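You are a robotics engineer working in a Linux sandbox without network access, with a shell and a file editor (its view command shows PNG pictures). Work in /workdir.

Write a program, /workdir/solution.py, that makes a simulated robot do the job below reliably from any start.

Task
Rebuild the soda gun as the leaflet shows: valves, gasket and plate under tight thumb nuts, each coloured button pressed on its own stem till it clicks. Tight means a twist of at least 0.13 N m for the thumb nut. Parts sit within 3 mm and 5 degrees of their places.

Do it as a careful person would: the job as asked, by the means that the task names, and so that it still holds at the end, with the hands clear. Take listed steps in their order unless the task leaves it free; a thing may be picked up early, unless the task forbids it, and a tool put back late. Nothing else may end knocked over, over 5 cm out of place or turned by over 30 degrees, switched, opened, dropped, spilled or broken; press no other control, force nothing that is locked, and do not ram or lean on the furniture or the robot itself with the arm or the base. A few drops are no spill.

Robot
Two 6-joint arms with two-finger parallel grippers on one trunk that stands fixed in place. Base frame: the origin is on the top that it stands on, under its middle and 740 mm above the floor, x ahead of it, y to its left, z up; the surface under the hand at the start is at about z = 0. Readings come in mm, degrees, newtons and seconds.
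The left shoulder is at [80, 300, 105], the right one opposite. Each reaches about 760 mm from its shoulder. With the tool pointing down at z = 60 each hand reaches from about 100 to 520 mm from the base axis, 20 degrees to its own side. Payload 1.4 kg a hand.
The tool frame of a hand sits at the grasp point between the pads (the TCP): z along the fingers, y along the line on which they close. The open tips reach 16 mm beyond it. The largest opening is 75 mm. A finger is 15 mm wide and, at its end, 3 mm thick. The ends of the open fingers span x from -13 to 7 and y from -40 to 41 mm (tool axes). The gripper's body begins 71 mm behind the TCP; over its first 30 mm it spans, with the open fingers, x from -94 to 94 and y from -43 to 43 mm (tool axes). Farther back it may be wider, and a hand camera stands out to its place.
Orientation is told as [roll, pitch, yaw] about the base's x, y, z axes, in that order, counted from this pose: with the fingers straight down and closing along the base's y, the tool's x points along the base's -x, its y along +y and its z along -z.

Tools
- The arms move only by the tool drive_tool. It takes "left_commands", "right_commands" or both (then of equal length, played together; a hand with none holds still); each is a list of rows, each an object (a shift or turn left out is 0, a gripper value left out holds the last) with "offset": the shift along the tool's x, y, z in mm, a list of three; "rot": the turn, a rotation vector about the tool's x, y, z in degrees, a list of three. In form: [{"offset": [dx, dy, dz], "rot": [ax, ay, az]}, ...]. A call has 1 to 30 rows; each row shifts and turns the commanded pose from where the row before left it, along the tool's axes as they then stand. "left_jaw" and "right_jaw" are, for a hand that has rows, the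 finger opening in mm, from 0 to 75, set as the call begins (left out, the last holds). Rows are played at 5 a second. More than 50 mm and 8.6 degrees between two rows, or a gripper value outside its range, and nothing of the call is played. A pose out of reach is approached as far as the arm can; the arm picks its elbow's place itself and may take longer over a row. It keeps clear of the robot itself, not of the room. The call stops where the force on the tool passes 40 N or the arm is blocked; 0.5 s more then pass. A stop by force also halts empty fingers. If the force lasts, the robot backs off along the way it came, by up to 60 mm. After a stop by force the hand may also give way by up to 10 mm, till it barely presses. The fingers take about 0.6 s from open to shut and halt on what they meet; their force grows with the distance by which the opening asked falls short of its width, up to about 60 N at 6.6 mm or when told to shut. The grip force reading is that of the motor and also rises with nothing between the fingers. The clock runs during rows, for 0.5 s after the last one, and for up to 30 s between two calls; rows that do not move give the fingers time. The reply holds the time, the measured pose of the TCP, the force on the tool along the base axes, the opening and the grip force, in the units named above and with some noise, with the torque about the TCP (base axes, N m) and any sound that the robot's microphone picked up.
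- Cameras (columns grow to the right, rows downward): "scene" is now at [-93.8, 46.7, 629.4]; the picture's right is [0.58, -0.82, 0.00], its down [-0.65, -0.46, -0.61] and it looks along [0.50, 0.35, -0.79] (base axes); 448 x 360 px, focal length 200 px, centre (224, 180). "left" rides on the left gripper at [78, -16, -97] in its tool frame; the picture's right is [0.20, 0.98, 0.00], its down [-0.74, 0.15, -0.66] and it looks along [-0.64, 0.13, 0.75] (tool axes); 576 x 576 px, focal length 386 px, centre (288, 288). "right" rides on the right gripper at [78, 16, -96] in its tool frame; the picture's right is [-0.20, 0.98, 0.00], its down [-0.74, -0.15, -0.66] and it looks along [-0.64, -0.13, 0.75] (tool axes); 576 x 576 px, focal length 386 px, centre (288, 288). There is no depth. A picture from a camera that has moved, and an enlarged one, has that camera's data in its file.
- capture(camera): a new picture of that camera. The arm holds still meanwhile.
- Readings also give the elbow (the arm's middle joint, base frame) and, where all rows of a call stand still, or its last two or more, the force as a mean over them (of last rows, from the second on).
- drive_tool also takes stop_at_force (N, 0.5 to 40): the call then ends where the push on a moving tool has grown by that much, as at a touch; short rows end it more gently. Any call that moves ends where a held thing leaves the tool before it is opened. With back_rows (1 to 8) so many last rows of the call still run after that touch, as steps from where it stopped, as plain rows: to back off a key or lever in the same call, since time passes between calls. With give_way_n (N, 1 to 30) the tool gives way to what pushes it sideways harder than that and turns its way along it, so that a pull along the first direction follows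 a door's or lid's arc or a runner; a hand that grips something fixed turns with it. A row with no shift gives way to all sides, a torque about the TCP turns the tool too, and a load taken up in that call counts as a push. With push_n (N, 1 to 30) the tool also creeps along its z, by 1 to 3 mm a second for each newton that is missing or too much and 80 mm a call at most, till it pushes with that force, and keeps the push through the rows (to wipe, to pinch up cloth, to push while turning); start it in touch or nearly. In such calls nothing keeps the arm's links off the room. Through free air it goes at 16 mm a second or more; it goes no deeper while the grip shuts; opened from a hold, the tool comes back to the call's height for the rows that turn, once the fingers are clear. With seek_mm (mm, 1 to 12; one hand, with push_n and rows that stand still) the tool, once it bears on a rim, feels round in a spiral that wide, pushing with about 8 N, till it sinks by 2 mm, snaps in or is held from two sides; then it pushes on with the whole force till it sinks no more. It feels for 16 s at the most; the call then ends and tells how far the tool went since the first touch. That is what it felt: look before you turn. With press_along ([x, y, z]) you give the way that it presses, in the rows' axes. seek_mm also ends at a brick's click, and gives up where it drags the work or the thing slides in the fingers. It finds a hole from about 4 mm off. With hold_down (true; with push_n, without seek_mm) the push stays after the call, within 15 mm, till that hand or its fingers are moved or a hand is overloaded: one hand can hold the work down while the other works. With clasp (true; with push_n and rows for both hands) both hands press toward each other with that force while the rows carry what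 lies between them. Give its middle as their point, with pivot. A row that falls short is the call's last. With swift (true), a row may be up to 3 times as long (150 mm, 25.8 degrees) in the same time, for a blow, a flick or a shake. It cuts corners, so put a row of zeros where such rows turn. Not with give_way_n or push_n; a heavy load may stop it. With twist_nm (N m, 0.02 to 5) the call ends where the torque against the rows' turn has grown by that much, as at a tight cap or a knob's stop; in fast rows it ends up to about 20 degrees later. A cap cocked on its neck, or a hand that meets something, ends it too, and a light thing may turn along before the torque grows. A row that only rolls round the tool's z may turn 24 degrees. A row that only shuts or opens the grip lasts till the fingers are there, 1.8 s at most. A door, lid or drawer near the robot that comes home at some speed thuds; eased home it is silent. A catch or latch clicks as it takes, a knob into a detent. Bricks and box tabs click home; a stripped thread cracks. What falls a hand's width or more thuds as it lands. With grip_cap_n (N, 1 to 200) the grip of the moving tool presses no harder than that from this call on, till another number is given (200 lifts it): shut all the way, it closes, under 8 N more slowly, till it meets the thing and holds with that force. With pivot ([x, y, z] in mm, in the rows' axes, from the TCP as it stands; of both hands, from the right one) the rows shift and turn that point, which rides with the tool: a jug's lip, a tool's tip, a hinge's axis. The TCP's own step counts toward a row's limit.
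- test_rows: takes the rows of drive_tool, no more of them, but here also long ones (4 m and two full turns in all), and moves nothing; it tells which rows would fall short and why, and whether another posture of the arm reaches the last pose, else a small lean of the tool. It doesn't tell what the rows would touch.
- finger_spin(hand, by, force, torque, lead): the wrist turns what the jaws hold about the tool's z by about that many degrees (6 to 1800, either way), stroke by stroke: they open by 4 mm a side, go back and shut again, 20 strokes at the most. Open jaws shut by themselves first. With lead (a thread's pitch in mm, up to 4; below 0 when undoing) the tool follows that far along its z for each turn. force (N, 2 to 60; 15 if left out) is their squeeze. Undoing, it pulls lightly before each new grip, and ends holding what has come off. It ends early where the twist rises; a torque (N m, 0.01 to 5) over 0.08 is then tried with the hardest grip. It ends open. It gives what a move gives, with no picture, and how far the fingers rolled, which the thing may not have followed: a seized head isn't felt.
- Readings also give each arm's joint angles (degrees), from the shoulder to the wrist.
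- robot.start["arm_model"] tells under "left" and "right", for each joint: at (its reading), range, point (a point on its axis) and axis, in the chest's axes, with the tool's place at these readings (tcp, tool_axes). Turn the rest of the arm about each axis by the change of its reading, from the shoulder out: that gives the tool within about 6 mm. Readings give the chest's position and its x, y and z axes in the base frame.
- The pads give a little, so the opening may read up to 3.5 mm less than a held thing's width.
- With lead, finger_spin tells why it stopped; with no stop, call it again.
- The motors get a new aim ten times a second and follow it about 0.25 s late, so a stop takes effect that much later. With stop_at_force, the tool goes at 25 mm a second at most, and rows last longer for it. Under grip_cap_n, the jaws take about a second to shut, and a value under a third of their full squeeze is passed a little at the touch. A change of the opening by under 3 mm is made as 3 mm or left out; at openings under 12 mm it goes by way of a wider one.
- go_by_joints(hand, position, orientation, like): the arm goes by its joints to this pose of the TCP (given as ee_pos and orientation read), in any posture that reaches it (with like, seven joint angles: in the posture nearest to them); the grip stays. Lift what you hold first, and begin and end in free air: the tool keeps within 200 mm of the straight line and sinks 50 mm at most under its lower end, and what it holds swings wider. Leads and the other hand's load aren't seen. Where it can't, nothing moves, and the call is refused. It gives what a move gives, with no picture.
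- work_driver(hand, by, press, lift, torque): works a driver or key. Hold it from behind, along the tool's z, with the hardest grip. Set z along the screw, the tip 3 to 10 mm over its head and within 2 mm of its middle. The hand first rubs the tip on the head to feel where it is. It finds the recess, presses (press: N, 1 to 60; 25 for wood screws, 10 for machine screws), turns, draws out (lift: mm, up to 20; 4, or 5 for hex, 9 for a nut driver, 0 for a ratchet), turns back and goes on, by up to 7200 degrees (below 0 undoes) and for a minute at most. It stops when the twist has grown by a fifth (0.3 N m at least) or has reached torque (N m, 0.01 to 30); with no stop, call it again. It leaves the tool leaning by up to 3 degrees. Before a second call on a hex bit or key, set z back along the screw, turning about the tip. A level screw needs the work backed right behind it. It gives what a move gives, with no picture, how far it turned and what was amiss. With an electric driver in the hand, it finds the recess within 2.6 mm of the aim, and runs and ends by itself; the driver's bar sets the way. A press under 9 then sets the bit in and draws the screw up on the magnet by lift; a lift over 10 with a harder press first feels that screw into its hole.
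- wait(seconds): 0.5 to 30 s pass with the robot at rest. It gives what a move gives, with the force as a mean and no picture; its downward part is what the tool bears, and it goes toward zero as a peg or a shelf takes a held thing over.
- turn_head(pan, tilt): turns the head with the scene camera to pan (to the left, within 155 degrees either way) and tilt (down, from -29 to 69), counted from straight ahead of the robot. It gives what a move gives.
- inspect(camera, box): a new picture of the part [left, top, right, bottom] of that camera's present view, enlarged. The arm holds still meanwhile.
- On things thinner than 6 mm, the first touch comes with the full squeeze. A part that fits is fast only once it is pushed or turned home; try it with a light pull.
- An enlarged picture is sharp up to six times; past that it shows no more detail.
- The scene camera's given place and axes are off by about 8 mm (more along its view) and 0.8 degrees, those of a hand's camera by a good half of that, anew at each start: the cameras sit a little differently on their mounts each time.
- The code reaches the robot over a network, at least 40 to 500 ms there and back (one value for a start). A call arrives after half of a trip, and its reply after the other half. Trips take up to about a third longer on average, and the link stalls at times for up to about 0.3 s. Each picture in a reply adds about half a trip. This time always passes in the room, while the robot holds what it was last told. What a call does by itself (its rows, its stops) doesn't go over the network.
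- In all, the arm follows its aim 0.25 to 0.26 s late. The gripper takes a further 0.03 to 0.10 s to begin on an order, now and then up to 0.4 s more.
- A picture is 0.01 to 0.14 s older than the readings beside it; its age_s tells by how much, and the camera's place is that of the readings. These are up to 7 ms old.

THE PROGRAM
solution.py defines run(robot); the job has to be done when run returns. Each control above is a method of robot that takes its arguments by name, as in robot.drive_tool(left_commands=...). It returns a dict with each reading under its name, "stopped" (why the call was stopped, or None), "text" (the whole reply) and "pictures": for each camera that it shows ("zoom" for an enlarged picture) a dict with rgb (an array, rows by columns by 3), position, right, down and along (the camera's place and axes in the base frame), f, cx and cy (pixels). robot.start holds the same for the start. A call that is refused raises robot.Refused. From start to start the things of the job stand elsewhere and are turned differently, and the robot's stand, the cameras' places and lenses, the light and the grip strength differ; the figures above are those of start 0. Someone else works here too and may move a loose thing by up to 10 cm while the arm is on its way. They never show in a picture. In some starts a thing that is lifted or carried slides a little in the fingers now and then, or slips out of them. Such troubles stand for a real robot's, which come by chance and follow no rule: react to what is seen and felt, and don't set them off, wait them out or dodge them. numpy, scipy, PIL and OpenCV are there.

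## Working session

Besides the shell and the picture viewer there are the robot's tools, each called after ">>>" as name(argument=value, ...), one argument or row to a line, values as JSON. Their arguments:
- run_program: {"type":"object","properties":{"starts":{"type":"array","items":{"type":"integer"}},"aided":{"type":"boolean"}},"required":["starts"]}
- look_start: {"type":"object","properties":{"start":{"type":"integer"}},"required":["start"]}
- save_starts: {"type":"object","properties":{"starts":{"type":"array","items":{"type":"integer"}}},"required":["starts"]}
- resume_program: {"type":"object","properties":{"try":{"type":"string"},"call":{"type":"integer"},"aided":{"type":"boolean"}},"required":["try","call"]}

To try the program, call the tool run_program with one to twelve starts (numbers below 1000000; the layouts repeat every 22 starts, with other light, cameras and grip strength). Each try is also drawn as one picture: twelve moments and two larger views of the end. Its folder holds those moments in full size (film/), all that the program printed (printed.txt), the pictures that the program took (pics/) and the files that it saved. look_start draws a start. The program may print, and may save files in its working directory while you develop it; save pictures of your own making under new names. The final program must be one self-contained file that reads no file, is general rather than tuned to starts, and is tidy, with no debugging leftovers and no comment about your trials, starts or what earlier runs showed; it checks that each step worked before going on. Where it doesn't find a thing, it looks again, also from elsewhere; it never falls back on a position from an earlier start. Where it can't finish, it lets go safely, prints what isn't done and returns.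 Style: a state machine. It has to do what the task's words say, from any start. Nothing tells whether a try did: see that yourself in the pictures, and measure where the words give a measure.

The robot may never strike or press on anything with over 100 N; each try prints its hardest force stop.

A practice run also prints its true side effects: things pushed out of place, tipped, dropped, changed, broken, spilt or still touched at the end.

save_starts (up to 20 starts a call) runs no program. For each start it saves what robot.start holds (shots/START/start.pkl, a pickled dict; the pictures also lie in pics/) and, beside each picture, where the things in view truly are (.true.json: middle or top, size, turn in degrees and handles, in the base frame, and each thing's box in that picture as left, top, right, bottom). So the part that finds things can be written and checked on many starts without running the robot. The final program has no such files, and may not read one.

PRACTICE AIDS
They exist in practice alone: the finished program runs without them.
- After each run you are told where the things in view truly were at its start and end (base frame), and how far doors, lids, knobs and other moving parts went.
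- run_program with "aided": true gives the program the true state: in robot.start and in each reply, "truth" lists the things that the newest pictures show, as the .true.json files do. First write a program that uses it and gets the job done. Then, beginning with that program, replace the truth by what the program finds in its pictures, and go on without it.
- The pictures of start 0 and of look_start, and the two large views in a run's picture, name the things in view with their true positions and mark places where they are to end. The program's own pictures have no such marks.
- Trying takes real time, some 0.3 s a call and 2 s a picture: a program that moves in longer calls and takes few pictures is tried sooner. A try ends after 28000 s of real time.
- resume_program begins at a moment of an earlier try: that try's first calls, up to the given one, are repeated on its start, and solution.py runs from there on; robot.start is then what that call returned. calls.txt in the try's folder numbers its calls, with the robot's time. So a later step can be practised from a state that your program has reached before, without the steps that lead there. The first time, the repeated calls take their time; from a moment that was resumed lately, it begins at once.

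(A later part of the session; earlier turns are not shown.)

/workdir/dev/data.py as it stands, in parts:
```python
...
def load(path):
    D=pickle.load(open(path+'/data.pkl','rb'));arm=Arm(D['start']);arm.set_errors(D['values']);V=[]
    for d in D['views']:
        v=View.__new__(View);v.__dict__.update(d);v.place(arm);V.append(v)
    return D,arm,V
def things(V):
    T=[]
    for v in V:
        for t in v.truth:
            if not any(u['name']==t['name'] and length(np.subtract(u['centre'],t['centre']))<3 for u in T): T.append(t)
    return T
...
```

```bash
cd /workdir; cat dev/build.sh dev/harness.py dev/x1.py dev/x4.py dev/x5.py
```

```text
#!/bin/bash
cd /workdir; cat src/[a-y]_*.py dev/harness.py "$@" > solution.py; python3 -m py_compile solution.py && rm -rf __pycache__
# ---- dev harness
import pickle, time, os
np.set_printoptions(precision=2,suppress=True,linewidth=220)
LOG=[];VIEWS=[];NCALL=[0];TRUTH=[[]]
class Spy:
    def __init__(s,robot): s.r=robot; s.start=robot.start; s.Refused=robot.Refused
    def __getattr__(s,name):
        f=getattr(s.r,name)
        def call(**k):
            r=f(**k); NCALL[0]+=1
            if 'truth' in r: TRUTH[0]=r['truth']
            LOG.append((NCALL[0],name,k,{a:b for a,b in r.items() if a!='pictures'})); return r
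        return call
_look=Hand.look
def _spylook(self,*a,**k):
    v=_look(self,*a,**k); v.call=NCALL[0]; v.truth=TRUTH[0]; VIEWS.append(v); return v
Hand.look=_spylook
def extra(r): return [l for l in r['text'].split('\n') if not l.startswith(('left_','right_','time','chest','head','left joints allow','stops so far'))]
def show(hand,tag,ref=None):
    r=hand.reply;p=hand.pose
    print(NCALL[0],tag,'t',r['time'],'at',(p[:3,3] if ref is None else p[:3,3]-ref[:3,3]),'' if ref is None else turn_of(p[:3,:3]@ref[:3,:3].T).round(1),'F',r['left_ft_force'],'jaw',r['left_opening'],r['left_gripper_force'],extra(r) or '')
def marks(s): return s.name if isinstance(s,Shape) else [(a.name,q) for a,q in s.marks]
def dump(hand,**more):
    pickle.dump(dict(start={k:v for k,v in hand.start0.items()},values=hand.arm.values,log=LOG,views=[{k:([(marks(s),p) for s,p in x] if k=='items' else x) for k,x in v.__dict__.items() if k!='rims'} for v in VIEWS],slack=hand.slack,command=hand.command,**more),open('data.pkl','wb'))
def restore(robot,path,ck='ck'):
    D=pickle.load(open('/workdir/runs/'+path+'/data.pkl','rb'))
    class S: start=D['start']
    hand=Hand(S); hand.robot=Spy(robot); hand.robot.start=D['start']; hand.start0=D['start']; hand.arm.set_errors(D['values'])
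    c=D[ck]; NCALL[0]=c['call']; r=[l[3] for l in D['log'] if l[0]<=c['call'] and 'left_ee_pos' in l[3]][-1]
    hand.note(r,c['command']); hand.slack=c['slack']
    b=Bench(hand)
    for p in b.panels: p.pose=D['panels'].get(p.name)
    b.gun.pose=shifted(gunframe(b),UP*66); V=[]
    for d in D['views']:
        v=View.__new__(View);v.__dict__.update(d);v.place(hand.arm)
        if v.focal<800 and v.call<=D['ck']['call']: V.append(v)
    if b.holder.pose is None or '009' in path: b.holder.pose=pose_from(b.holder.discover(V,5,0.04))
    b.furnish(V[:29]); b.views=V[:29]
    return hand,b,D
def gunframe(b): return flat_frame(*b.gun.pose[:2,3],wrapped(bearing(b.gun.pose[:3,0]),180))
def world(b,p,gx=360): return carried(gunframe(b),np.subtract(p,[gx,280,0]))
class _P(pickle.Pickler):
    def persistent_id(s,o):
        if isinstance(o,Spy): return 'robot'
        if isinstance(o,Shape) and any(o is x for x in globals().values()): return 'g:'+[k for k,x in globals().items() if x is o][0]
        if isinstance(o,type) and globals().get(o.__name__) is o and o.__module__==Hand.__module__: return 'g:'+o.__name__
class _U(pickle.Unpickler):
    def persistent_load(s,k): return s.robot if k=='robot' else globals()[k[2:]]
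def save(obj,hand):
    r=hand.reply;hand.reply={k:v for k,v in r.items() if k!='pictures'};s0=hand.__dict__.pop('start0',None)
    with open('ck%d.pkl'%NCALL[0],'wb') as f: _P(f).dump(obj)
    hand.reply=r;hand.start0=s0
def resume(robot,path,call):
    u=_U(open('/workdir/runs/%s/ck%d.pkl'%(path,call),'rb'));u.robot=Spy(robot);u.robot.start=pickle.load(open('/workdir/runs/'+path+'/data.pkl','rb'))['start'];NCALL[0]=call
    return u.load(),u.robot.start
def fromlog(hand,path,call):
    D=pickle.load(open('/workdir/runs/'+path+'/data.pkl','rb'));NCALL[0]=call
    hand.note([l[3] for l in D['log'] if l[0]<=call and 'left_ee_pos' in l[3]][-1])
def run(robot):
    hand=Hand(Spy(robot)); hand.start0=robot.start; b=Bench(hand); t0=time.time();ck=None
    try:
        b.calibrate()
        print('calls',NCALL[0],'real %.0f'%(time.time()-t0),[sum(s[1] is p for s in b.sightings) for p in b.panels],[len(t) for t in b.tips.values()],'%.2f'%(np.median(np.abs(b.fit.fun))*1.48),b.holder.pose is not None)
        ck=dict(call=NCALL[0],slack=hand.slack,command=hand.command)
    finally:
        dump(hand,panels={p.name:p.pose for p in b.panels},tips=getattr(b,'tips',None),ck=ck)
class Seat:
    def __init__(s,b,sh,place,z): s.place=place;s.foot=b.at_gun(place+UP*z);s.sh=sh
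    def places(s,hold): return [] if s.sh is NUT and (abs(lean_of(hold))>3 or abs(hold[0,3])>1.5) else [(0,s.foot,0)]
def pick(hand,b,P,part,S):
    g=P.taking(part,S); print('grasp',part.kind,part.middle,g.yaw,g.pitch,g.roll,g.aside)
    b.travel(g.back(LOOK_BACK),left_jaw=g.opening)
    seen=Finder(b,hand.look(part.middle,70)).measure(part); print('  seen',seen.kind,seen.middle-part.middle,'%.2f'%seen.score)
    if seen.score<0.6: b.parts.remove(part); raise Trouble('not there')
    g=replace(g,part=seen)
    hand.move(g.back(10),step=10);hand.settle(g.back(10),.6);hand.move(g.pose,step=4);hand.settle(g.pose,.6);show(hand,'  at',g.pose)
    hand.jaw(0,rest=6,grip_cap_n=part.shape.grip.force); hold=squeezed(seen,hand.pose); b.parts.remove(part)
    hand.move(g.back(LOOK_BACK),step=10); show(hand,'  up',g.pose)
    return hold
def inhand(hand,shape,hold):
    v=hand.look(carried(hand.pose@hold,UP*shape.height/2),55);E=Edges(v)
    p,s0=E.search(shape,v.tool@hold,3);p,s=E.fit(shape,p,[1,.3,1,.5,4,.1],v.tool[:3,:3]);h=inverse(v.tool)@p
    print('  held',h[:3,3]-hold[:3,3],'lean %.1f -> %.1f'%(lean_of(hold),lean_of(h)),'%.2f %.2f'%(s0,s));v.items=[(shape,p)]
    return h
def gunfit(hand,b,place,marks,solids=()):
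    at=b.gun.pose@frame(None,place);v=hand.look(at[:3,3],110)
    pat=Pattern([(s,q-place) for s,q in marks if v.inside(v.pixels(carried(b.gun.pose,q)),20)]);E=Edges(v,solids)
    p,s0=E.search(pat,at,4);p,s=E.fit(pat,p,[2,2,1,.2,.2,.5]);print('  gun',len(pat.marks),(p-at)[:3,3],turn_of(p[:3,:3]@at[:3,:3].T),'%.2f %.2f'%(s0,s));v.items=[(pat,p)]
    return p
def valves(hand,b,P,bores=BORES):
    for k,place in enumerate(bores):
      for attempt in range(3):
       try:
        S=Seat(b,SPOOL,place,46.5);part=min([p for p in b.parts if p.shape is SPOOL and not p.home],key=lambda p:-p.score)
        hold=pick(hand,b,P,part,S)
        c,pose=P.putting(SPOOL,hold,S.places(hold),b.solids(),True)
        b.travel(shifted(pose,UP*(19.5+HOVER)),carried(hold,SPOOL.corners())); show(hand,'  hover',pose)
        hold=inhand(hand,SPOOL,hold)
        at=gunfit(hand,b,place,[(BORE,q) for q in BORES],[Part(SPOOL,hand.pose@hold).solid])
        goal=holding(hold,at[:3,3],bearing(pose[:3,1])-90)
        hand.move(shifted(goal,UP*3),step=4);hand.settle(shifted(goal,UP*3));show(hand,'  above',goal)
        hand.nudge(-UP*11,step=2);show(hand,'  in',goal)
        hand.nudge(-UP*24,step=3);show(hand,'  down',goal)
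        hand.ease();show(hand,'  eased',goal)
        hand.jaw(15);hand.nudge(UP*30,step=10,rest=1);b.parts.append(Part(SPOOL,frame(None,S.foot),home=True))
        break
       except Trouble as e: print('TROUBLE',e); show(hand,'')
def coverfit(hand,pose,spread,axes=None,reach=4):
    v=hand.look(carried(pose,[0,0,0]),150);E=Edges(v)
    pat=Pattern([(HOLE,q) for q in BORES if v.inside(v.pixels(carried(pose,q)),15)])
    p,s0=E.search(pat,pose,reach);p,s=E.fit(pat,p,spread,axes);print('  cover',len(pat.marks),(p-pose)[:3,3],turn_of(p[:3,:3]@pose[:3,:3].T),'%.2f %.2f'%(s0,s));v.items=[(pat,p)]
    return p,v
def sheet(hand,b,panel,thick,level,force,tips):
    G=b.gun.pose;spin=90 if panel.pose[1,3]>G[1,3] else -90
    yaw=wrapped(bearing(G[:3,0]),180)+spin
    place=tool_pose(G[:3,3]+UP*(16+level-66),yaw)
    b.travel(shifted(place,UP*30),left_jaw=70);hand.settle(shifted(place,UP*30),.6)
    at=gunfit(hand,b,np.zeros(3),[(BORE,q) for q in BORES]+[(STEM,q+UP*6.5) for q in BORES] if level==66 else [(STEM,q+UP*6.5) for q in BORES]);hand.look()
    def grasp(p): return tool_pose(p[:3,3]+UP*(16-thick-tips),wrapped(bearing(p[:3,0]),180)+spin)
    g=grasp(panel.pose);b.travel(shifted(g,UP*30));print('room',b.room(g,70,[s for s in b.fixtures+b.ledges]+[p.solid for p in b.parts]))
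    p,_=coverfit(hand,panel.pose,[3,3,.3,.1,.1,2]);g=grasp(p);hand.look()
    hand.move(shifted(g,UP*8),step=8);hand.settle(shifted(g,UP*8),.6);hand.move(g,step=3);hand.settle(g,.4);show(hand,'at',g)
    hand.jaw(0,rest=10,grip_cap_n=force);show(hand,'shut',g);hold=inverse(hand.pose)@p;hand.look(carried(hand.pose,[0,28,12]),30)
    hand.nudge(UP*30,step=4);show(hand,'up',g)
    q,v=coverfit(hand,hand.pose@hold,[1,1,1,1,3,1],hand.pose[:3,:3]);hold=inverse(v.tool)@q
    panel.pose=None
    b.travel(shifted(place,UP*26),carried(hold,box(np.linspace(-28,28,4),np.linspace(-89,89,10),[-thick])));show(hand,'hover',place)
    q,v=coverfit(hand,hand.pose@hold,[1,1,1,1,3,1],hand.pose[:3,:3]);hold=inverse(v.tool)@q;hand.look()
    seat=shifted(at,UP*(level-66+thick))
    if seat[:3,0]@q[:3,0]<0: seat=seat@frame(turn(UP*180))
    goal=seat@inverse(hold);print('goal',(goal-place)[:3,3],turn_of(goal[:3,:3]@place[:3,:3].T))
    top=86-level+3
    hand.move(shifted(goal,UP*top),step=4);hand.settle(shifted(goal,UP*top));show(hand,'above',goal);hand.look(G[:3,3]+UP*20,110)
    for d in (5,4,4,4,3,3,3):
        hand.nudge(-UP*d,step=1.5);show(hand,'down',goal)
    coverfit(hand,hand.pose@hold,[1,1,1,1,3,1],hand.pose[:3,:3])
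    hand.ease();hand.jaw(70);show(hand,'open',goal);hand.nudge(UP*30,step=10)
    coverfit(hand,seat,[1,1,3,1,3,1]);hand.look()
def run(robot):
    hand,b,D=restore(robot,'009_start0'); P=Planner(b); take_stock(b,b.views); del b.views
    D2=pickle.load(open('/workdir/runs/017_start0/data.pkl','rb'));NCALL[0]=D2['log'][-1][0];hand.note(D2['log'][-1][3],D2['command']);hand.slack=D2['slack']
    b.parts=[p for p in b.parts if p.shape is not SPOOL]+[Part(SPOOL,frame(None,b.at_gun(q+UP*46.5)),home=True) for q in BORES[:7]]+[Part(SPOOL,frame(None,world(b,[166,494,0])))]
    try:
        valves(hand,b,P,BORES[7:]); save((hand,b),hand)
        sheet(hand,b,b.gasket,2.5,66,8,2.0); save((hand,b),hand)
        sheet(hand,b,b.plate,4,68.5,20,2.0); save((hand,b),hand)
    finally:
        dump(hand,panels={p.name:p.pose for p in b.panels})
```

```bash
cd /workdir; cat dev/x6.py dev/x7.py dev/x8.py dev/v.py dev/l.py dev/p1.py dev/lib.py dev/data.py
```

```text
def nut(hand,b,P,place,k):
    S=Seat(b,NUT,place,72.5);part=min([p for p in b.parts if p.shape is NUT and not p.home],key=lambda p:-p.score)
    hold=pick(hand,b,P,part,S)
    c,pose=P.putting(NUT,hold,S.places(hold),b.solids(),True)
    b.travel(shifted(pose,UP*(13.5+HOVER)),carried(hold,NUT.corners())); show(hand,'  hover',pose)
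    hold=inhand(hand,NUT,hold);hand.look(S.foot+UP*8,40)
    goal=holding(hold,S.foot,bearing(pose[:3,1])-90)
    hand.move(shifted(goal,UP*16),step=4);hand.settle(shifted(goal,UP*16));show(hand,'  above',goal)
    for d in (3,3,3,3,3):
        hand.nudge(-UP*d,step=1.5);show(hand,'  down',goal)
    hand.look(S.foot+UP*10,50)
    hand.ease();show(hand,'  eased',goal)
    if k==1: hand.jaw(30);hand.look(S.foot+UP*10,50)
    for i in range(5):
        hand.note(hand.robot.finger_spin(hand='left',by=720 if i==0 else 1800,force=20,torque=0.2,lead=1.0));show(hand,'  spin',goal);hand.look(S.foot+UP*10,50)
        if 'twist' in hand.reply['text'] or 'torque of' in hand.reply['text']: break
    hand.nudge(UP*30,step=10);hand.look(S.foot+UP*10,50);b.parts.append(Part(NUT,frame(None,S.foot),home=True))
def run(robot):
    (hand,b),st=resume(robot,'018_start0',349);hand.start0=st; P=Planner(b)
    try:
        nut(hand,b,P,STUDS[0],0); save((hand,b),hand)
        nut(hand,b,P,STUDS[1],1); save((hand,b),hand)
    finally:
        dump(hand,panels={p.name:p.pose for p in b.panels})
def run(robot):
    (hand,b),st=resume(robot,'018_start0',349);hand.start0=st; P=Planner(b);fromlog(hand,'020_start0',463)
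    foot=b.at_gun(STUDS[0]+UP*72.5);az=hand.arm.azimuth(foot)
    def T(): return hand.reply['left_wrist_torque'],(hand.command-hand.joints).round(1)
    def roll(z,s0,s1,step=7,rest=1,**o):
        path=[hand.joints_for(tool_pose(foot+UP*(23+z),az+s)) for s in np.linspace(s0,s1,int(abs(s1-s0)/step)+2)[1:]]
        return hand.play(path+path[-1:]*rest,**o)
    def spin(): return wrapped(bearing(hand.pose[:3,1])-90-az)
    def angle():
        v=hand.look(foot+UP*12,40)
    try:
        hand.settle(tool_pose(foot+UP*23,az+80))
        hand.jaw(0,rest=6,grip_cap_n=200);s=80
        for k in range(40):
            ok=roll(0,s,s-4,rest=3);s-=4;print(s,'%.1f'%spin(),hand.pose[:3,3]-foot-UP*23,*T(),hand.reply['left_mean force'],hand.opening,hand.reply['left_gripper_force'],extra(hand.reply))
            if k%4==0: angle()
            if not ok or abs(hand.reply['left_wrist_torque'][2])>1.0 or 'crack' in hand.reply['text']: break
    finally:
        dump(hand,panels={p.name:p.pose for p in b.panels})
def tighten(hand,foot):
    az=hand.arm.azimuth(foot)
    def spin(): return wrapped(bearing(hand.pose[:3,1])-90-az)
    def roll(s1,rest=1,**o):
        s0=wrapped(bearing(hand.aim[:3,1])-90-az)
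        path=[hand.joints_for(tool_pose(foot+UP*24.5,az+s)) for s in np.linspace(s0,s1,int(abs(s1-s0)/7)+2)[1:]]
        return hand.play(path+path[-1:]*rest,**o)
    for k in range(22):
        ok=roll(-85,twist_nm=0.25);print('  stroke',k,'%.1f'%spin(),hand.pose[:3,3]-foot-UP*24.5,hand.reply['left_wrist_torque'],hand.opening,extra(hand.reply))
        if not ok:
            for i in range(4):
                roll(wrapped(bearing(hand.aim[:3,1])-90-az)-4,rest=3);print('     %.1f'%spin(),hand.reply['left_wrist_torque'],(hand.command-hand.joints).round(1))
            roll(spin());hand.jaw(30);return
        hand.jaw(30);roll(85);hand.jaw(0,rest=5,grip_cap_n=200)
def run(robot):
    (hand,b),st=resume(robot,'018_start0',349);hand.start0=st; P=Planner(b);fromlog(hand,'021_start0',519)
    b.parts.remove(min([p for p in b.parts if p.shape is NUT],key=lambda p:length(p.middle-world(b,[218,182,10]))))
    b.parts.append(Part(NUT,frame(None,b.at_gun(STUDS[0]+UP*72.5)),home=True))
    try:
        hand.jaw(30);hand.nudge(UP*30,step=10);hand.command=hand.joints
        S=Seat(b,NUT,STUDS[1],72.5);part=min([p for p in b.parts if p.shape is NUT and not p.home],key=lambda p:-p.score)
        hold=pick(hand,b,P,part,S)
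        c,pose=P.putting(NUT,hold,S.places(hold),b.solids(),True)
        b.travel(shifted(pose,UP*(13.5+HOVER)),carried(hold,NUT.corners()))
        hold=inhand(hand,NUT,hold);hand.look(S.foot+UP*8,40)
        goal=holding(hold,S.foot,bearing(pose[:3,1])-90)
        hand.move(shifted(goal,UP*16),step=4);hand.settle(shifted(goal,UP*16));hand.nudge(-UP*16,step=2);show(hand,'  down',goal)
        hand.ease();tighten(hand,S.foot);hand.nudge(UP*30,step=10);b.parts.append(Part(NUT,frame(None,S.foot),home=True))
        foot=b.at_gun(STUDS[0]+UP*72.5);b.travel(tool_pose(foot+UP*24.5,hand.arm.azimuth(foot)));hand.jaw(0,rest=5,grip_cap_n=200);tighten(hand,foot);hand.nudge(UP*30,step=10)
        save((hand,b),hand)
        for name,k in (('white',3),('yellow',2),('green',1)):
            S=Seat(b,BUTTON,BORES[k],75);part=[p for p in b.parts if p.kind==name][0]
            hold=pick(hand,b,P,part,S)
            c,pose=P.putting(BUTTON,hold,S.places(hold),b.solids(),True)
            b.travel(shifted(pose,UP*(8.5+HOVER)),carried(hold,BUTTON.corners()))
            hold=inhand(hand,BUTTON,hold)
            gunfit(hand,b,BORES[k],[(STEM,q+UP*6.5) for q in BORES[:k+1]]+[(STEM,q+UP*6.5) for q in BORES[4:]],[Part(BUTTON,hand.pose@hold).solid]);hand.look(S.foot+UP*5,40)
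            goal=holding(hold,S.foot,bearing(pose[:3,1])-90)
            hand.move(shifted(goal,UP*11),step=4);hand.settle(shifted(goal,UP*11))
            for d in (3,3,3,3,4,4,4,4,4,4,4,4,4,4):
                hand.nudge(-UP*d,step=2);show(hand,'  down %.0f'%(hand.aim-goal)[2,3],goal)
                if 'click' in hand.reply['text']: break
            hand.nudge(-UP*6,step=2);show(hand,'  more',goal);inhand(hand,BUTTON,hold)
            hand.ease();hand.jaw(23);hand.nudge(UP*25,step=10)
            v=hand.look(S.foot+UP*7,50);E=Edges(v);p,s=E.search(BUTTON,frame(None,S.foot),4);p,s=E.fit(BUTTON,p,[1,1,2,1,1,.1]);v.items=[(BUTTON,p)];print('   button',p[:3,3]-S.foot,'%.2f'%s)
            b.parts.append(Part(BUTTON,frame(None,S.foot),home=True))
    finally:
        dump(hand,panels={p.name:p.pose for p in b.panels})
from data import *
SH={s.name:s for s in globals().values() if isinstance(s,Shape)}
p=sys.argv[1];D,arm,V=load('runs/'+p);cols=int(sys.argv[2]);size=int(sys.argv[3]);ks=eval(sys.argv[4])
def sh(s): return SH[s] if isinstance(s,str) else Pattern([(SH[a],q) for a,q in s])
if len(sys.argv)>5: W=[v for v in V if v.call in ks]
else: W=[V[k] for k in ks if k<len(V)]
cv2.imwrite('out/a.png',mont([overlay(v,[(sh(s),q) for s,q in getattr(v,'items',[])]) for v in W],cols,size,[v.call for v in W]))
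import pickle,sys
D=pickle.load(open('/workdir/runs/'+sys.argv[1]+'/data.pkl','rb'))
for n,name,k,r in D['log']:
    if n in eval(sys.argv[2]): print(n,name,{a:(len(b) if a.endswith('commands') else b) for a,b in k.items()},'\n   ',r['text'].replace('\n',' | ')[:int(sys.argv[3]) if len(sys.argv)>3 else 2000])
from data import *
from multiprocessing import Pool
def kind(t): return SPOOL if t['name']=='valve spool' else NUT if t['name']=='thumb nut' else BUTTON if t['name'].endswith(' button') else None
class Seat:
    def __init__(s,b,sh): s.foot=b.at_gun({SPOOL:[15,14,47],NUT:[0,76,72.5],BUTTON:[15,14,76]}[sh]);s.sh=sh
    def places(s,hold): return [] if s.sh is NUT and (abs(lean_of(hold))>3 or abs(hold[0,3])>1.5) else [(0,s.foot,0)]
def setup(p):
    b,V,T=bench(p);h=Hand.__new__(Hand);h.arm=b.arm;h.joints=h.command=b.arm.joints_for(b.lookout(0,290,145,0,0));h.slack=np.zeros(6);h.reply={'left_opening':20};h.allows=lambda path:True;b.hand=h
    for t in T:
        sh=kind(t)
        if sh: b.parts.append(Part(sh,sh.resting(t['at'],{24:5.5,22:3}.get(t['centre'][2],0),t['tilt'],t['yaw'])))
    return b,Planner(b)
def one(p):
    b,P=setup(p);o=[];t0=time.time()
    for q in sorted(b.parts,key=lambda q:([SPOOL,NUT,BUTTON].index(q.shape),q.tilt,q.pose[2,3])):
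        S=Seat(b,q.shape);t1=time.time()
        try: g=P.taking(q,S)
        except Trouble: o.append('NONE %s %s'%(q.kind,q.middle));continue
        c,pose=P.putting(q.shape,g.hold,S.places(g.hold),b.solids(q))
        if g.pitch or g.roll or g.aside or c>2 or time.time()-t1>2: o.append('   %s %s spin %d pitch %d roll %d aside %d sl %d open %d room %.1f put %.1f  %.1fs'%(q.kind,q.middle.round(),wrapped(g.yaw-b.arm.azimuth(q.middle)),g.pitch,g.roll,g.aside,g.slanted,g.opening,b.room(g.pose,g.opening,b.solids(q)),c,time.time()-t1))
        b.parts.remove(q)
    return '\n'.join(['%s %.0fs'%(p,time.time()-t0)]+o)
if __name__=='__main__':
    with Pool(2) as Q:
        for r in Q.imap(one,RUNS): print(r)
import glob,pickle,sys,os,warnings,time,json
os.chdir('/workdir')
for _f in sorted(glob.glob('/workdir/src/[a-y]_*.py')): exec(compile(open(_f).read(),_f,'exec'))
np.set_printoptions(precision=2,suppress=True,linewidth=200)
from mont import mont
from lib import *
def load(path):
    D=pickle.load(open(path+'/data.pkl','rb'));arm=Arm(D['start']);arm.set_errors(D['values']);V=[]
    for d in D['views']:
        v=View.__new__(View);v.__dict__.update(d);v.place(arm);V.append(v)
    return D,arm,V
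def things(V):
    T=[]
    for v in V:
        for t in v.truth:
            if not any(u['name']==t['name'] and length(np.subtract(u['centre'],t['centre']))<3 for u in T): T.append(t)
    return T
def overlay(v,items,size=None,crop=None):
    im=np.ascontiguousarray((255*(v.rgb[:,:,::-1]/255.)**.75).astype(np.uint8));E=Edges(v)
    k=1
    if crop is not None:
        c=v.pixels(crop[0]);h=crop[1]*v.scale(crop[0])/2;k=size/2/h;M=np.array([[k,0,size/2-k*c[0]],[0,k,size/2-k*c[1]]]);im=cv2.warpAffine(im,M,(size,size),flags=cv2.INTER_CUBIC);fr=cv2.warpAffine(E.free.astype(np.uint8),M,(size,size))
    else: M=np.eye(3)[:2];fr=E.free.astype(np.uint8)
    cv2.drawContours(im,cv2.findContours(fr,cv2.RETR_LIST,cv2.CHAIN_APPROX_NONE)[0],-1,(255,128,0),1)
    for sh,p in items:
        for u in E.outline(sh,p)[1]@M[:,:2].T+M[:,2]: cv2.circle(im,(int(u[0]*16),int(u[1]*16)),16,(0,255,0),-1,cv2.LINE_AA,4)
    return im
def oldviews(path,arm):
    O=pickle.load(open(path+'/data.pkl','rb'));W=[]
    for _,cam,r,*li in O['pics']:
        if cam[:4]!='left': continue
        c=list(r['pictures'].values())[0] if 'pictures' in r else r;q=arm.solve(camera_pose(c)@inverse(arm.given_mount));W.append(View(c,arm,q,0,(O['log'][li[0]][3]['left_opening'] if li else 75)))
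    return W
def gunframe(D): return flat_frame(*D['panels']['gun'][:2,3],wrapped(bearing(D['panels']['gun'][:3,0]),180))
RUNS=sorted(glob.glob('runs/01[23]_*'))+['runs/009_start%d'%k for k in(0,1,4,5,8)]
def bench(p):
    D,arm,V=load(p);T=things(V);V=[v for v in V if v.focal<800]
    class H: pass
    H.arm=arm;b=Bench(H)
    for q in b.panels: q.pose=D['panels'][q.name]
    b.gun.pose=shifted(gunframe(D),UP*66);b.gx=310 if p[-2:] in('17','19') else 360
    if '009' in p: b.holder.pose=pose_from(b.holder.discover(V,5,0.04))
    for t in T: t['at']=b.at_gun(np.subtract(t['centre'],[b.gx,280,0]))
    b.furnish(V)
    return b,V,T
```

View /workdir/start0/pics/000_scene.png

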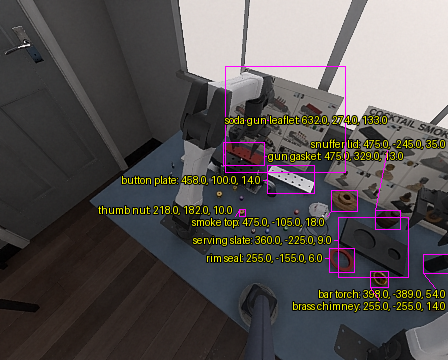

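```bash
cd /workdir; ls runs runs/022_start0 | head -80; cat runs/022_start0/printed.txt | head -120
```

```text
runs:
002_start1
003_start0
004_start0
005_start0
006_start0
007_start2
007_start4
007_start8
008_start0
009_start0
009_start1
009_start17
009_start2
009_start4
009_start5
009_start6
009_start8
010_start0
011_start0
012_start10
012_start11
012_start12
012_start13
012_start14
012_start15
012_start16
012_start2
012_start3
012_start6
012_start7
012_start9
013_start17
013_start18
013_start19
014_start17
015_start17
016_start17
017_start0
018_start0
019_start0
020_start0
021_start0
022_start0

runs/022_start0:
calls.txt
ck614.pkl
data.pkl
film
film.png
pics
printed.txt
solution.py
grasp thumb nut [236.46 290.93  10.  ] 12.088471214014776 0 0 0
  seen thumb nut [ 0.84 -0.39  0.02] 1.01
530   at t 944.5 at [ 0.1  -0.15 -0.34] [-0.1  0.1 -0.1] F [0.2, -0.2, -0.3] jaw 32.9 0.0 
532   up t 949.1 at [-0.99 -0.32 42.65] [-0.   0.2  0.2] F [0.0, -0.2, -1.1] jaw 19.1 35.4 
  held [-0.43 -0.53  0.25] lean 0.0 -> 0.1 1.03 1.04
543   down t 964.0 at [ 0.48 -0.58  4.63] [ 0.1 -0.3 -0.3] F [2.0, 0.4, 1.0] jaw 19.1 34.9 
  stroke 0 -84.6 [1.11 0.24 3.16] [-0.05, 0.14, 0.02] 19.1 []
  stroke 1 -84.0 [ 0.98  1.8  -4.77] [-0.12, -0.19, 0.0] 19.3 []
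  stroke 2 -84.3 [ 1.32  1.92 -3.75] [0.16, 0.17, 0.08] 19.1 []
  stroke 3 -84.4 [ 1.08  1.9  -5.04] [0.08, -0.05, 0.05] 19.1 []
  stroke 4 -84.5 [ 1.04  1.84 -4.55] [0.0, 0.05, 0.03] 19.3 []
  stroke 5 -84.5 [ 0.69  1.33 -4.91] [0.02, -0.04, 0.03] 19.1 []
  stroke 6 -84.1 [ 1.25  1.8  -3.89] [-0.12, -0.29, 0.02] 19.3 []
  stroke 7 -83.7 [ 1.45  2.21 -3.85] [-0.11, -0.24, 0.08] 19.1 []
  stroke 8 -84.1 [ 1.07  0.58 -3.76] [0.1, 0.1, 0.06] 18.9 []
  stroke 9 -83.9 [ 1.39  1.38 -3.93] [0.17, 0.23, 0.08] 19.3 []
  stroke 10 -84.0 [ 1.12  1.52 -4.58] [-0.02, -0.29, 0.01] 19.1 []
  stroke 11 -84.0 [ 1.22  1.32 -4.11] [0.03, 0.02, 0.05] 19.1 []
  stroke 12 -84.3 [ 1.06  0.73 -3.71] [-0.06, 0.24, 0.05] 19.3 []
  stroke 13 4.6 [ 0.22  0.8  -3.69] [-0.07, 0.04, -0.08] 19.1 ['stopped in row 13 (left hand): the torque grew by the amount asked; the commanded pose is now the measured one']
     3.2 [0.08, 0.01, 0.16] [ 0.4  0.1 -1.   0.8  0.1 -2.2]
     -0.2 [0.1, -0.07, 0.24] [ 0.4 -0.2 -0.6  0.5  0.1 -2.8]
     -4.2 [0.13, -0.09, 0.3] [ 0.4 -0.5 -0.2  0.2  0.  -2.8]
     -7.9 [0.22, -0.17, 0.32] [ 0.4 -0.6 -0.1  0.2  0.  -3.1]
  stroke 0 -1.1 [-0.04  0.57  1.31] [-0.1, 0.1, -0.11] 19.3 ['stopped in row 2 (left hand): the torque grew by the amount asked; the commanded pose is now the measured one']
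     -1.7 [0.04, -0.02, 0.3] [ 0.3  0.3 -0.   0.  -0.1 -3.1]
     -4.4 [0.13, -0.06, 0.44] [ 0.5  0.1  0.2 -0.1 -0.1 -4.2]
     -8.5 [0.15, -0.02, 0.43] [ 0.6  0.   0.3 -0.2  0.  -4. ]
     -13.0 [0.08, -0.09, 0.36] [ 0.6 -0.   0.4 -0.3  0.1 -3.5]
grasp white [274.46 360.43   7.  ] 75.7608812446911 0 0 0
  seen white [ 0.63 -0.11  0.  ] 1.10
626   at t 1216.3 at [0.68 0.39 0.04] [ 0.  -0.1  0. ] F [-0.1, 0.3, 0.6] jaw 27.1 0.0 
628   up t 1220.7 at [-1.42 -0.78 43.64] [-0.2  0.3  0.2] F [0.2, 0.8, -0.9] jaw 14.0 46.5 
  held [-0.08 -0.31  0.37] lean -0.0 -> 0.4 0.72 0.74
  gun 4 [-0.04 -0.47  0.08] [ 0.15 -0.47 -0.07] 0.77 0.81
640   down 11 t 1236.0 at [ 0.8  -0.7   9.64] [-0.  -0.3 -0.2] F [1.0, 0.0, -0.2] jaw 14.0 46.9 
641   down 8 t 1237.6 at [ 0.37 -0.62  6.03] [-0.  -0.2 -0.1] F [1.3, 0.2, 0.0] jaw 14.0 46.4 
642   down 5 t 1239.2 at [ 0.48 -0.61  4.41] [-0.  -0.3 -0.2] F [1.1, -1.0, 0.9] jaw 14.0 47.0 
643   down 2 t 1240.8 at [ 0.32 -0.58  2.11] [-0.1 -0.4 -0.2] F [1.4, -0.8, 1.4] jaw 14.0 46.7 
644   down -2 t 1242.4 at [ 0.36 -0.62  1.82] [-0.1 -0.5 -0.1] F [3.9, -1.5, 5.8] jaw 14.0 46.9 
645   down -6 t 1244.2 at [ 0.51 -0.47  0.66] [-0.1 -0.8 -0.2] F [3.5, -1.6, 8.2] jaw 14.0 47.1 ['heard: snap']
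646   down -10 t 1245.8 at [ 0.3  -0.42  0.52] [-0.2 -1.3 -0.2] F [3.0, -1.1, 7.7] jaw 14.0 46.8 
647   down -14 t 1247.5 at [ 0.22 -0.43  0.35] [-0.2 -1.5 -0.2] F [3.0, -1.0, 10.5] jaw 14.0 46.9 
648   down -18 t 1249.1 at [ 0.09 -0.45  0.23] [-0.4 -2.2 -0.1] F [3.1, 0.0, 12.6] jaw 14.0 46.2 
649   down -22 t 1250.7 at [ 0.21 -0.49  0.04] [-0.4 -2.2 -0.1] F [2.0, 0.1, 14.4] jaw 14.0 46.3 
650   down -26 t 1252.3 at [ 0.21 -0.49 -0.15] [-0.4 -2.4 -0.1] F [2.5, -1.1, 16.6] jaw 14.0 46.7 
651   down -30 t 1253.9 at [ 0.35 -0.56 -0.22] [-0.5 -2.7 -0.1] F [1.9, 0.2, 18.8] jaw 14.0 46.2 
652   down -34 t 1255.5 at [ 0.12 -0.52 -0.45] [-0.6 -3.3 -0.1] F [0.4, -1.1, 19.0] jaw 14.0 46.3 
653   down -38 t 1257.1 at [-0.1  -0.52 -0.83] [-0.6 -3.5 -0. ] F [1.4, 0.9, 20.7] jaw 14.0 46.2 
654   more t 1258.9 at [-0.36 -0.45 -1.19] [-0.7 -3.8 -0.1] F [1.1, 1.0, 23.8] jaw 14.0 45.8 
  held [ 0.13  0.05 -0.24] lean 0.4 -> 3.6 0.45 0.79
   button [-0.2  -0.09  1.78] 0.94
grasp yellow [298.09 260.81   7.  ] -129.32370581662323 8 0 0
  seen brown [-0.49 -4.79 -0.  ] 0.02
Traceback (most recent call last):
  File "solution.py", line 1527, in run
    hold=pick(hand,b,P,part,S)
  File "solution.py", line 1461, in pick
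    if seen.score<0.6: b.parts.remove(part); raise Trouble('not there')
                                             ^^^^^^^^^^^^^^^^^^^^^^^^^^
<run_path>.Trouble: not there
```

View /workdir/runs/022_start0/film.png

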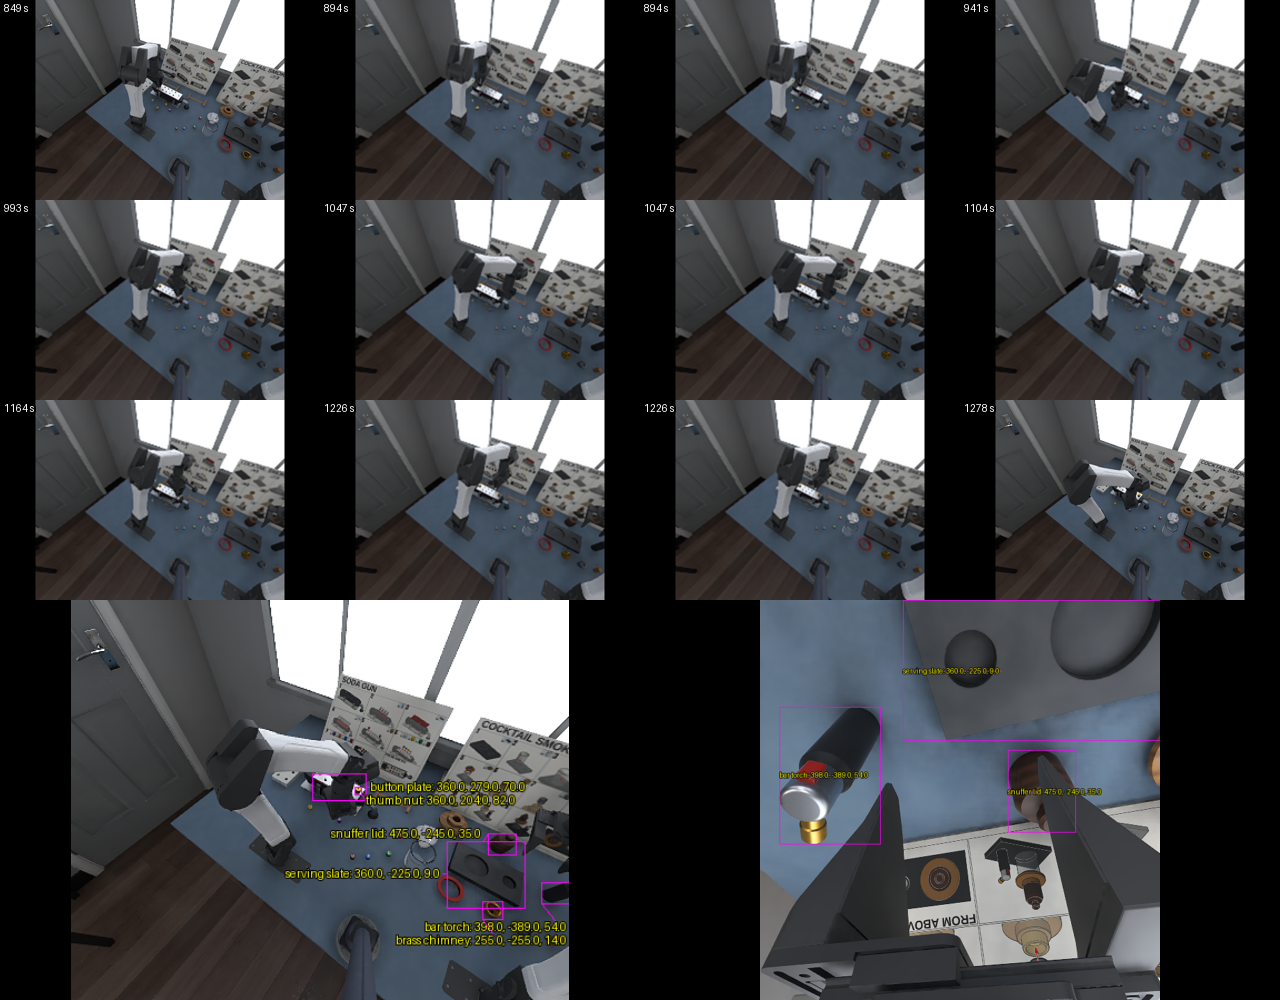

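```bash
cd /workdir; cat dev/t8.py dev/t9.py | head -70; OMP_NUM_THREADS=1 python3 dev/v.py 012_start10 6 300 'range(0,34)'; python3 - <<'E'
import sys; sys.path.insert(0,'dev')
from data import *
D,arm,V=load('runs/012_start10')
for t in things(V): print({k:v for k,v in t.items() if k not in('box','boxes')})
E
```

```text
from data import *
for p in sorted(glob.glob('runs/01[23]_*')):
    D,arm,V=load(p);T=things(V)
    P=[t for t in T if t['name'] in('valve spool','thumb nut') or t['name'].endswith(' button')]
    print(p,len(P),' '.join('%s(%d,%d%s)'%(t['name'][:3],*t['centre'][:2],'' if t['tilt']==0 and t['centre'][2] in(7,10,19) else ',z%d t%d'%(t['centre'][2],t['tilt'])) for t in sorted(P,key=lambda t:t['name'])))
from data import *
from multiprocessing import Pool
def kind(t): return 'valve' if t['name']=='valve spool' else 'thumb nut' if t['name']=='thumb nut' else t['name'][:-7] if t['name'].endswith(' button') else None
def one(p):
    b,V,T=bench(p);T=[t for t in T if kind(t)];t0=time.time()
    take_stock(b,V);t1=time.time()

    s='';ok=[];err=[]
    for q in b.parts:
        d=[length(t['at']-q.middle) for t in T];t=T[int(np.argmin(d))]
        if min(d)<7 and kind(t)==q.kind and abs(t['tilt']-q.tilt)<5: t['ok']=1;ok.append(q.score);err.append(min(d))
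        else: s+=' FALSE %s %.2f %s tilt %d near %s %.0f;'%(q.kind,q.score,q.middle.round(),q.tilt,kind(t),min(d))
    s+=''.join(' MISS %s %s;'%(kind(t),t['centre']) for t in T if 'ok' not in t)
    print(p[5:],'%.0fs %.0fs n=%d min %.2f err %.1f'%(t1-t0,time.time()-t1,len(ok),min(ok),max(err)),s,flush=True)
with Pool(2) as P: P.map(one,RUNS,1)
{'name': 'valve spool', 'centre': [409.0, 394.0, 19.0], 'size': [10.0, 10.0, 37.0], 'yaw': 139.0, 'tilt': 0, 'foot_top_z': [0.0, 37.0]}
{'name': 'valve spool', 'centre': [415.0, 254.0, 19.0], 'size': [10.0, 10.0, 37.0], 'yaw': -117.0, 'tilt': 0, 'foot_top_z': [0.0, 37.0]}
{'name': 'gun gasket', 'centre': [475.0, 340.0, 13.0], 'size': [178.0, 57.0, 2.0], 'yaw': -90.0, 'tilt': 0, 'foot_top_z': [12.0, 15.0]}
{'name': 'button plate', 'centre': [464.0, 132.0, 14.0], 'size': [178.0, 57.0, 4.0], 'yaw': -94.0, 'tilt': 0, 'foot_top_z': [12.0, 16.0]}
{'name': 'thumb nut', 'centre': [292.0, 371.0, 10.0], 'size': [21.0, 21.0, 20.0], 'yaw': -93.0, 'tilt': 0, 'foot_top_z': [0.0, 20.0]}
{'name': 'bar torch', 'centre': [398.0, -389.0, 54.0], 'size': [50.0, 33.0, 108.0], 'yaw': -30.0, 'tilt': 0, 'foot_top_z': [0.0, 108.0]}
{'name': 'snuffer lid', 'centre': [475.0, -245.0, 35.0], 'size': [51.0, 51.0, 70.0], 'yaw': -90.0, 'tilt': 0, 'foot_top_z': [0.0, 70.0]}
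{'name': 'serving slate', 'centre': [360.0, -225.0, 9.0], 'size': [180.0, 105.0, 18.0], 'yaw': -90.0, 'tilt': 0, 'foot_top_z': [0.0, 18.0]}
{'name': 'brass chimney', 'centre': [255.0, -255.0, 14.0], 'size': [38.0, 38.0, 28.0], 'yaw': -90.0, 'tilt': 0, 'foot_top_z': [0.0, 28.0]}
{'name': 'gasket rest', 'centre': [475.0, 340.0, 6.0], 'size': [130.0, 60.0, 12.0], 'yaw': -90.0, 'tilt': 0, 'foot_top_z': [0.0, 12.0]}
{'name': 'rim seal', 'centre': [255.0, -155.0, 6.0], 'size': [69.0, 69.0, 11.0], 'yaw': -90.0, 'tilt': 0, 'foot_top_z': [0.0, 11.0]}
{'name': 'smoke top', 'centre': [475.0, -105.0, 18.0], 'size': [88.0, 88.0, 36.0], 'yaw': -90.0, 'tilt': 0, 'foot_top_z': [0.0, 36.0]}
{'name': 'smoker leaflet', 'centre': [629.0, -225.0, 133.0], 'size': [420.0, 193.0, 265.0], 'yaw': -90.0, 'tilt': 0, 'foot_top_z': [0.0, 265.0]}
{'name': 'valve holder', 'centre': [370.0, 495.0, 9.0], 'size': [75.0, 165.0, 18.0], 'yaw': -90.0, 'tilt': 0, 'foot_top_z': [0.0, 18.0]}
{'name': 'plate rest', 'centre': [464.0, 132.0, 6.0], 'size': [130.0, 60.0, 12.0], 'yaw': -94.0, 'tilt': 0, 'foot_top_z': [0.0, 12.0]}
{'name': 'ice block', 'centre': [380.0, -45.0, 22.0], 'size': [36.0, 36.0, 36.0], 'yaw': -78.0, 'tilt': 0, 'foot_top_z': [4.0, 40.0]}
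{'name': 'red button', 'centre': [301.0, 71.0, 7.0], 'size': [15.0, 15.0, 14.0], 'yaw': 9.0, 'tilt': 0, 'foot_top_z': [0.0, 14.0]}
{'name': 'purple button', 'centre': [303.0, 126.0, 7.0], 'size': [15.0, 15.0, 14.0], 'yaw': -154.0, 'tilt': 0, 'foot_top_z': [0.0, 14.0]}
{'name': 'rocks glass', 'centre': [270.0, -45.0, 42.0], 'size': [67.0, 67.0, 84.0], 'yaw': -90.0, 'tilt': 0, 'foot_top_z': [0.0, 84.0]}
{'name': 'ice dish', 'centre': [380.0, -45.0, 5.0], 'size': [72.0, 70.0, 10.0], 'yaw': -90.0, 'tilt': 0, 'foot_top_z': [0.0, 10.0]}
{'name': 'orange button', 'centre': [236.0, 130.0, 7.0], 'size': [15.0, 15.0, 14.0], 'yaw': 117.0, 'tilt': 0, 'foot_top_z': [0.0, 14.0]}
{'name': 'brown button', 'centre': [129.0, 71.0, 7.0], 'size': [15.0, 15.0, 14.0], 'yaw': 127.0, 'tilt': 0, 'foot_top_z': [0.0, 14.0]}
{'name': 'green button', 'centre': [224.0, 192.0, 7.0], 'size': [15.0, 15.0, 14.0], 'yaw': 36.0, 'tilt': 0, 'foot_top_z': [0.0, 14.0]}
{'name': 'yellow button', 'centre': [168.0, 161.0, 7.0], 'size': [15.0, 15.0, 14.0], 'yaw': -81.0, 'tilt': 0, 'foot_top_z': [0.0, 14.0]}
{'name': 'valve spool', 'centre': [281.0, 316.0, 19.0], 'size': [10.0, 10.0, 37.0], 'yaw': 33.0, 'tilt': 0, 'foot_top_z': [0.0, 37.0]}
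{'name': 'blue button', 'centre': [228.0, 230.0, 7.0], 'size': [15.0, 15.0, 14.0], 'yaw': -117.0, 'tilt': 0, 'foot_top_z': [0.0, 14.0]}
{'name': 'thumb nut', 'centre': [179.0, 375.0, 10.0], 'size': [21.0, 21.0, 20.0], 'yaw': 138.0, 'tilt': 0, 'foot_top_z': [0.0, 20.0]}
{'name': 'valve spool', 'centre': [114.0, 397.0, 5.0], 'size': [10.0, 10.0, 37.0], 'yaw': -48.0, 'tilt': 90, 'foot_top_z': [-1.0, 11.0]}
{'name': 'valve spool', 'centre': [169.0, 528.0, 19.0], 'size': [10.0, 10.0, 37.0], 'yaw': 165.0, 'tilt': 0, 'foot_top_z': [0.0, 37.0]}
{'name': 'valve spool', 'centre': [551.0, 493.0, 19.0], 'size': [10.0, 10.0, 37.0], 'yaw': 117.0, 'tilt': 0, 'foot_top_z': [0.0, 37.0]}
{'name': 'valve spool', 'centre': [429.0, 580.0, 19.0], 'size': [10.0, 10.0, 37.0], 'yaw': 103.0, 'tilt': 0, 'foot_top_z': [0.0, 37.0]}
{'name': 'valve spool', 'centre': [519.0, 494.0, 19.0], 'size': [10.0, 10.0, 37.0], 'yaw': 147.0, 'tilt': 0, 'foot_top_z': [0.0, 37.0]}
{'name': 'white button', 'centre': [404.0, 431.0, 7.0], 'size': [15.0, 15.0, 14.0], 'yaw': -121.0, 'tilt': 0, 'foot_top_z': [0.0, 14.0]}
{'name': 'soda gun leaflet', 'centre': [621.0, 240.0, 133.0], 'size': [420.0, 193.0, 265.0], 'yaw': -91.0, 'tilt': 0, 'foot_top_z': [0.0, 265.0]}
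```

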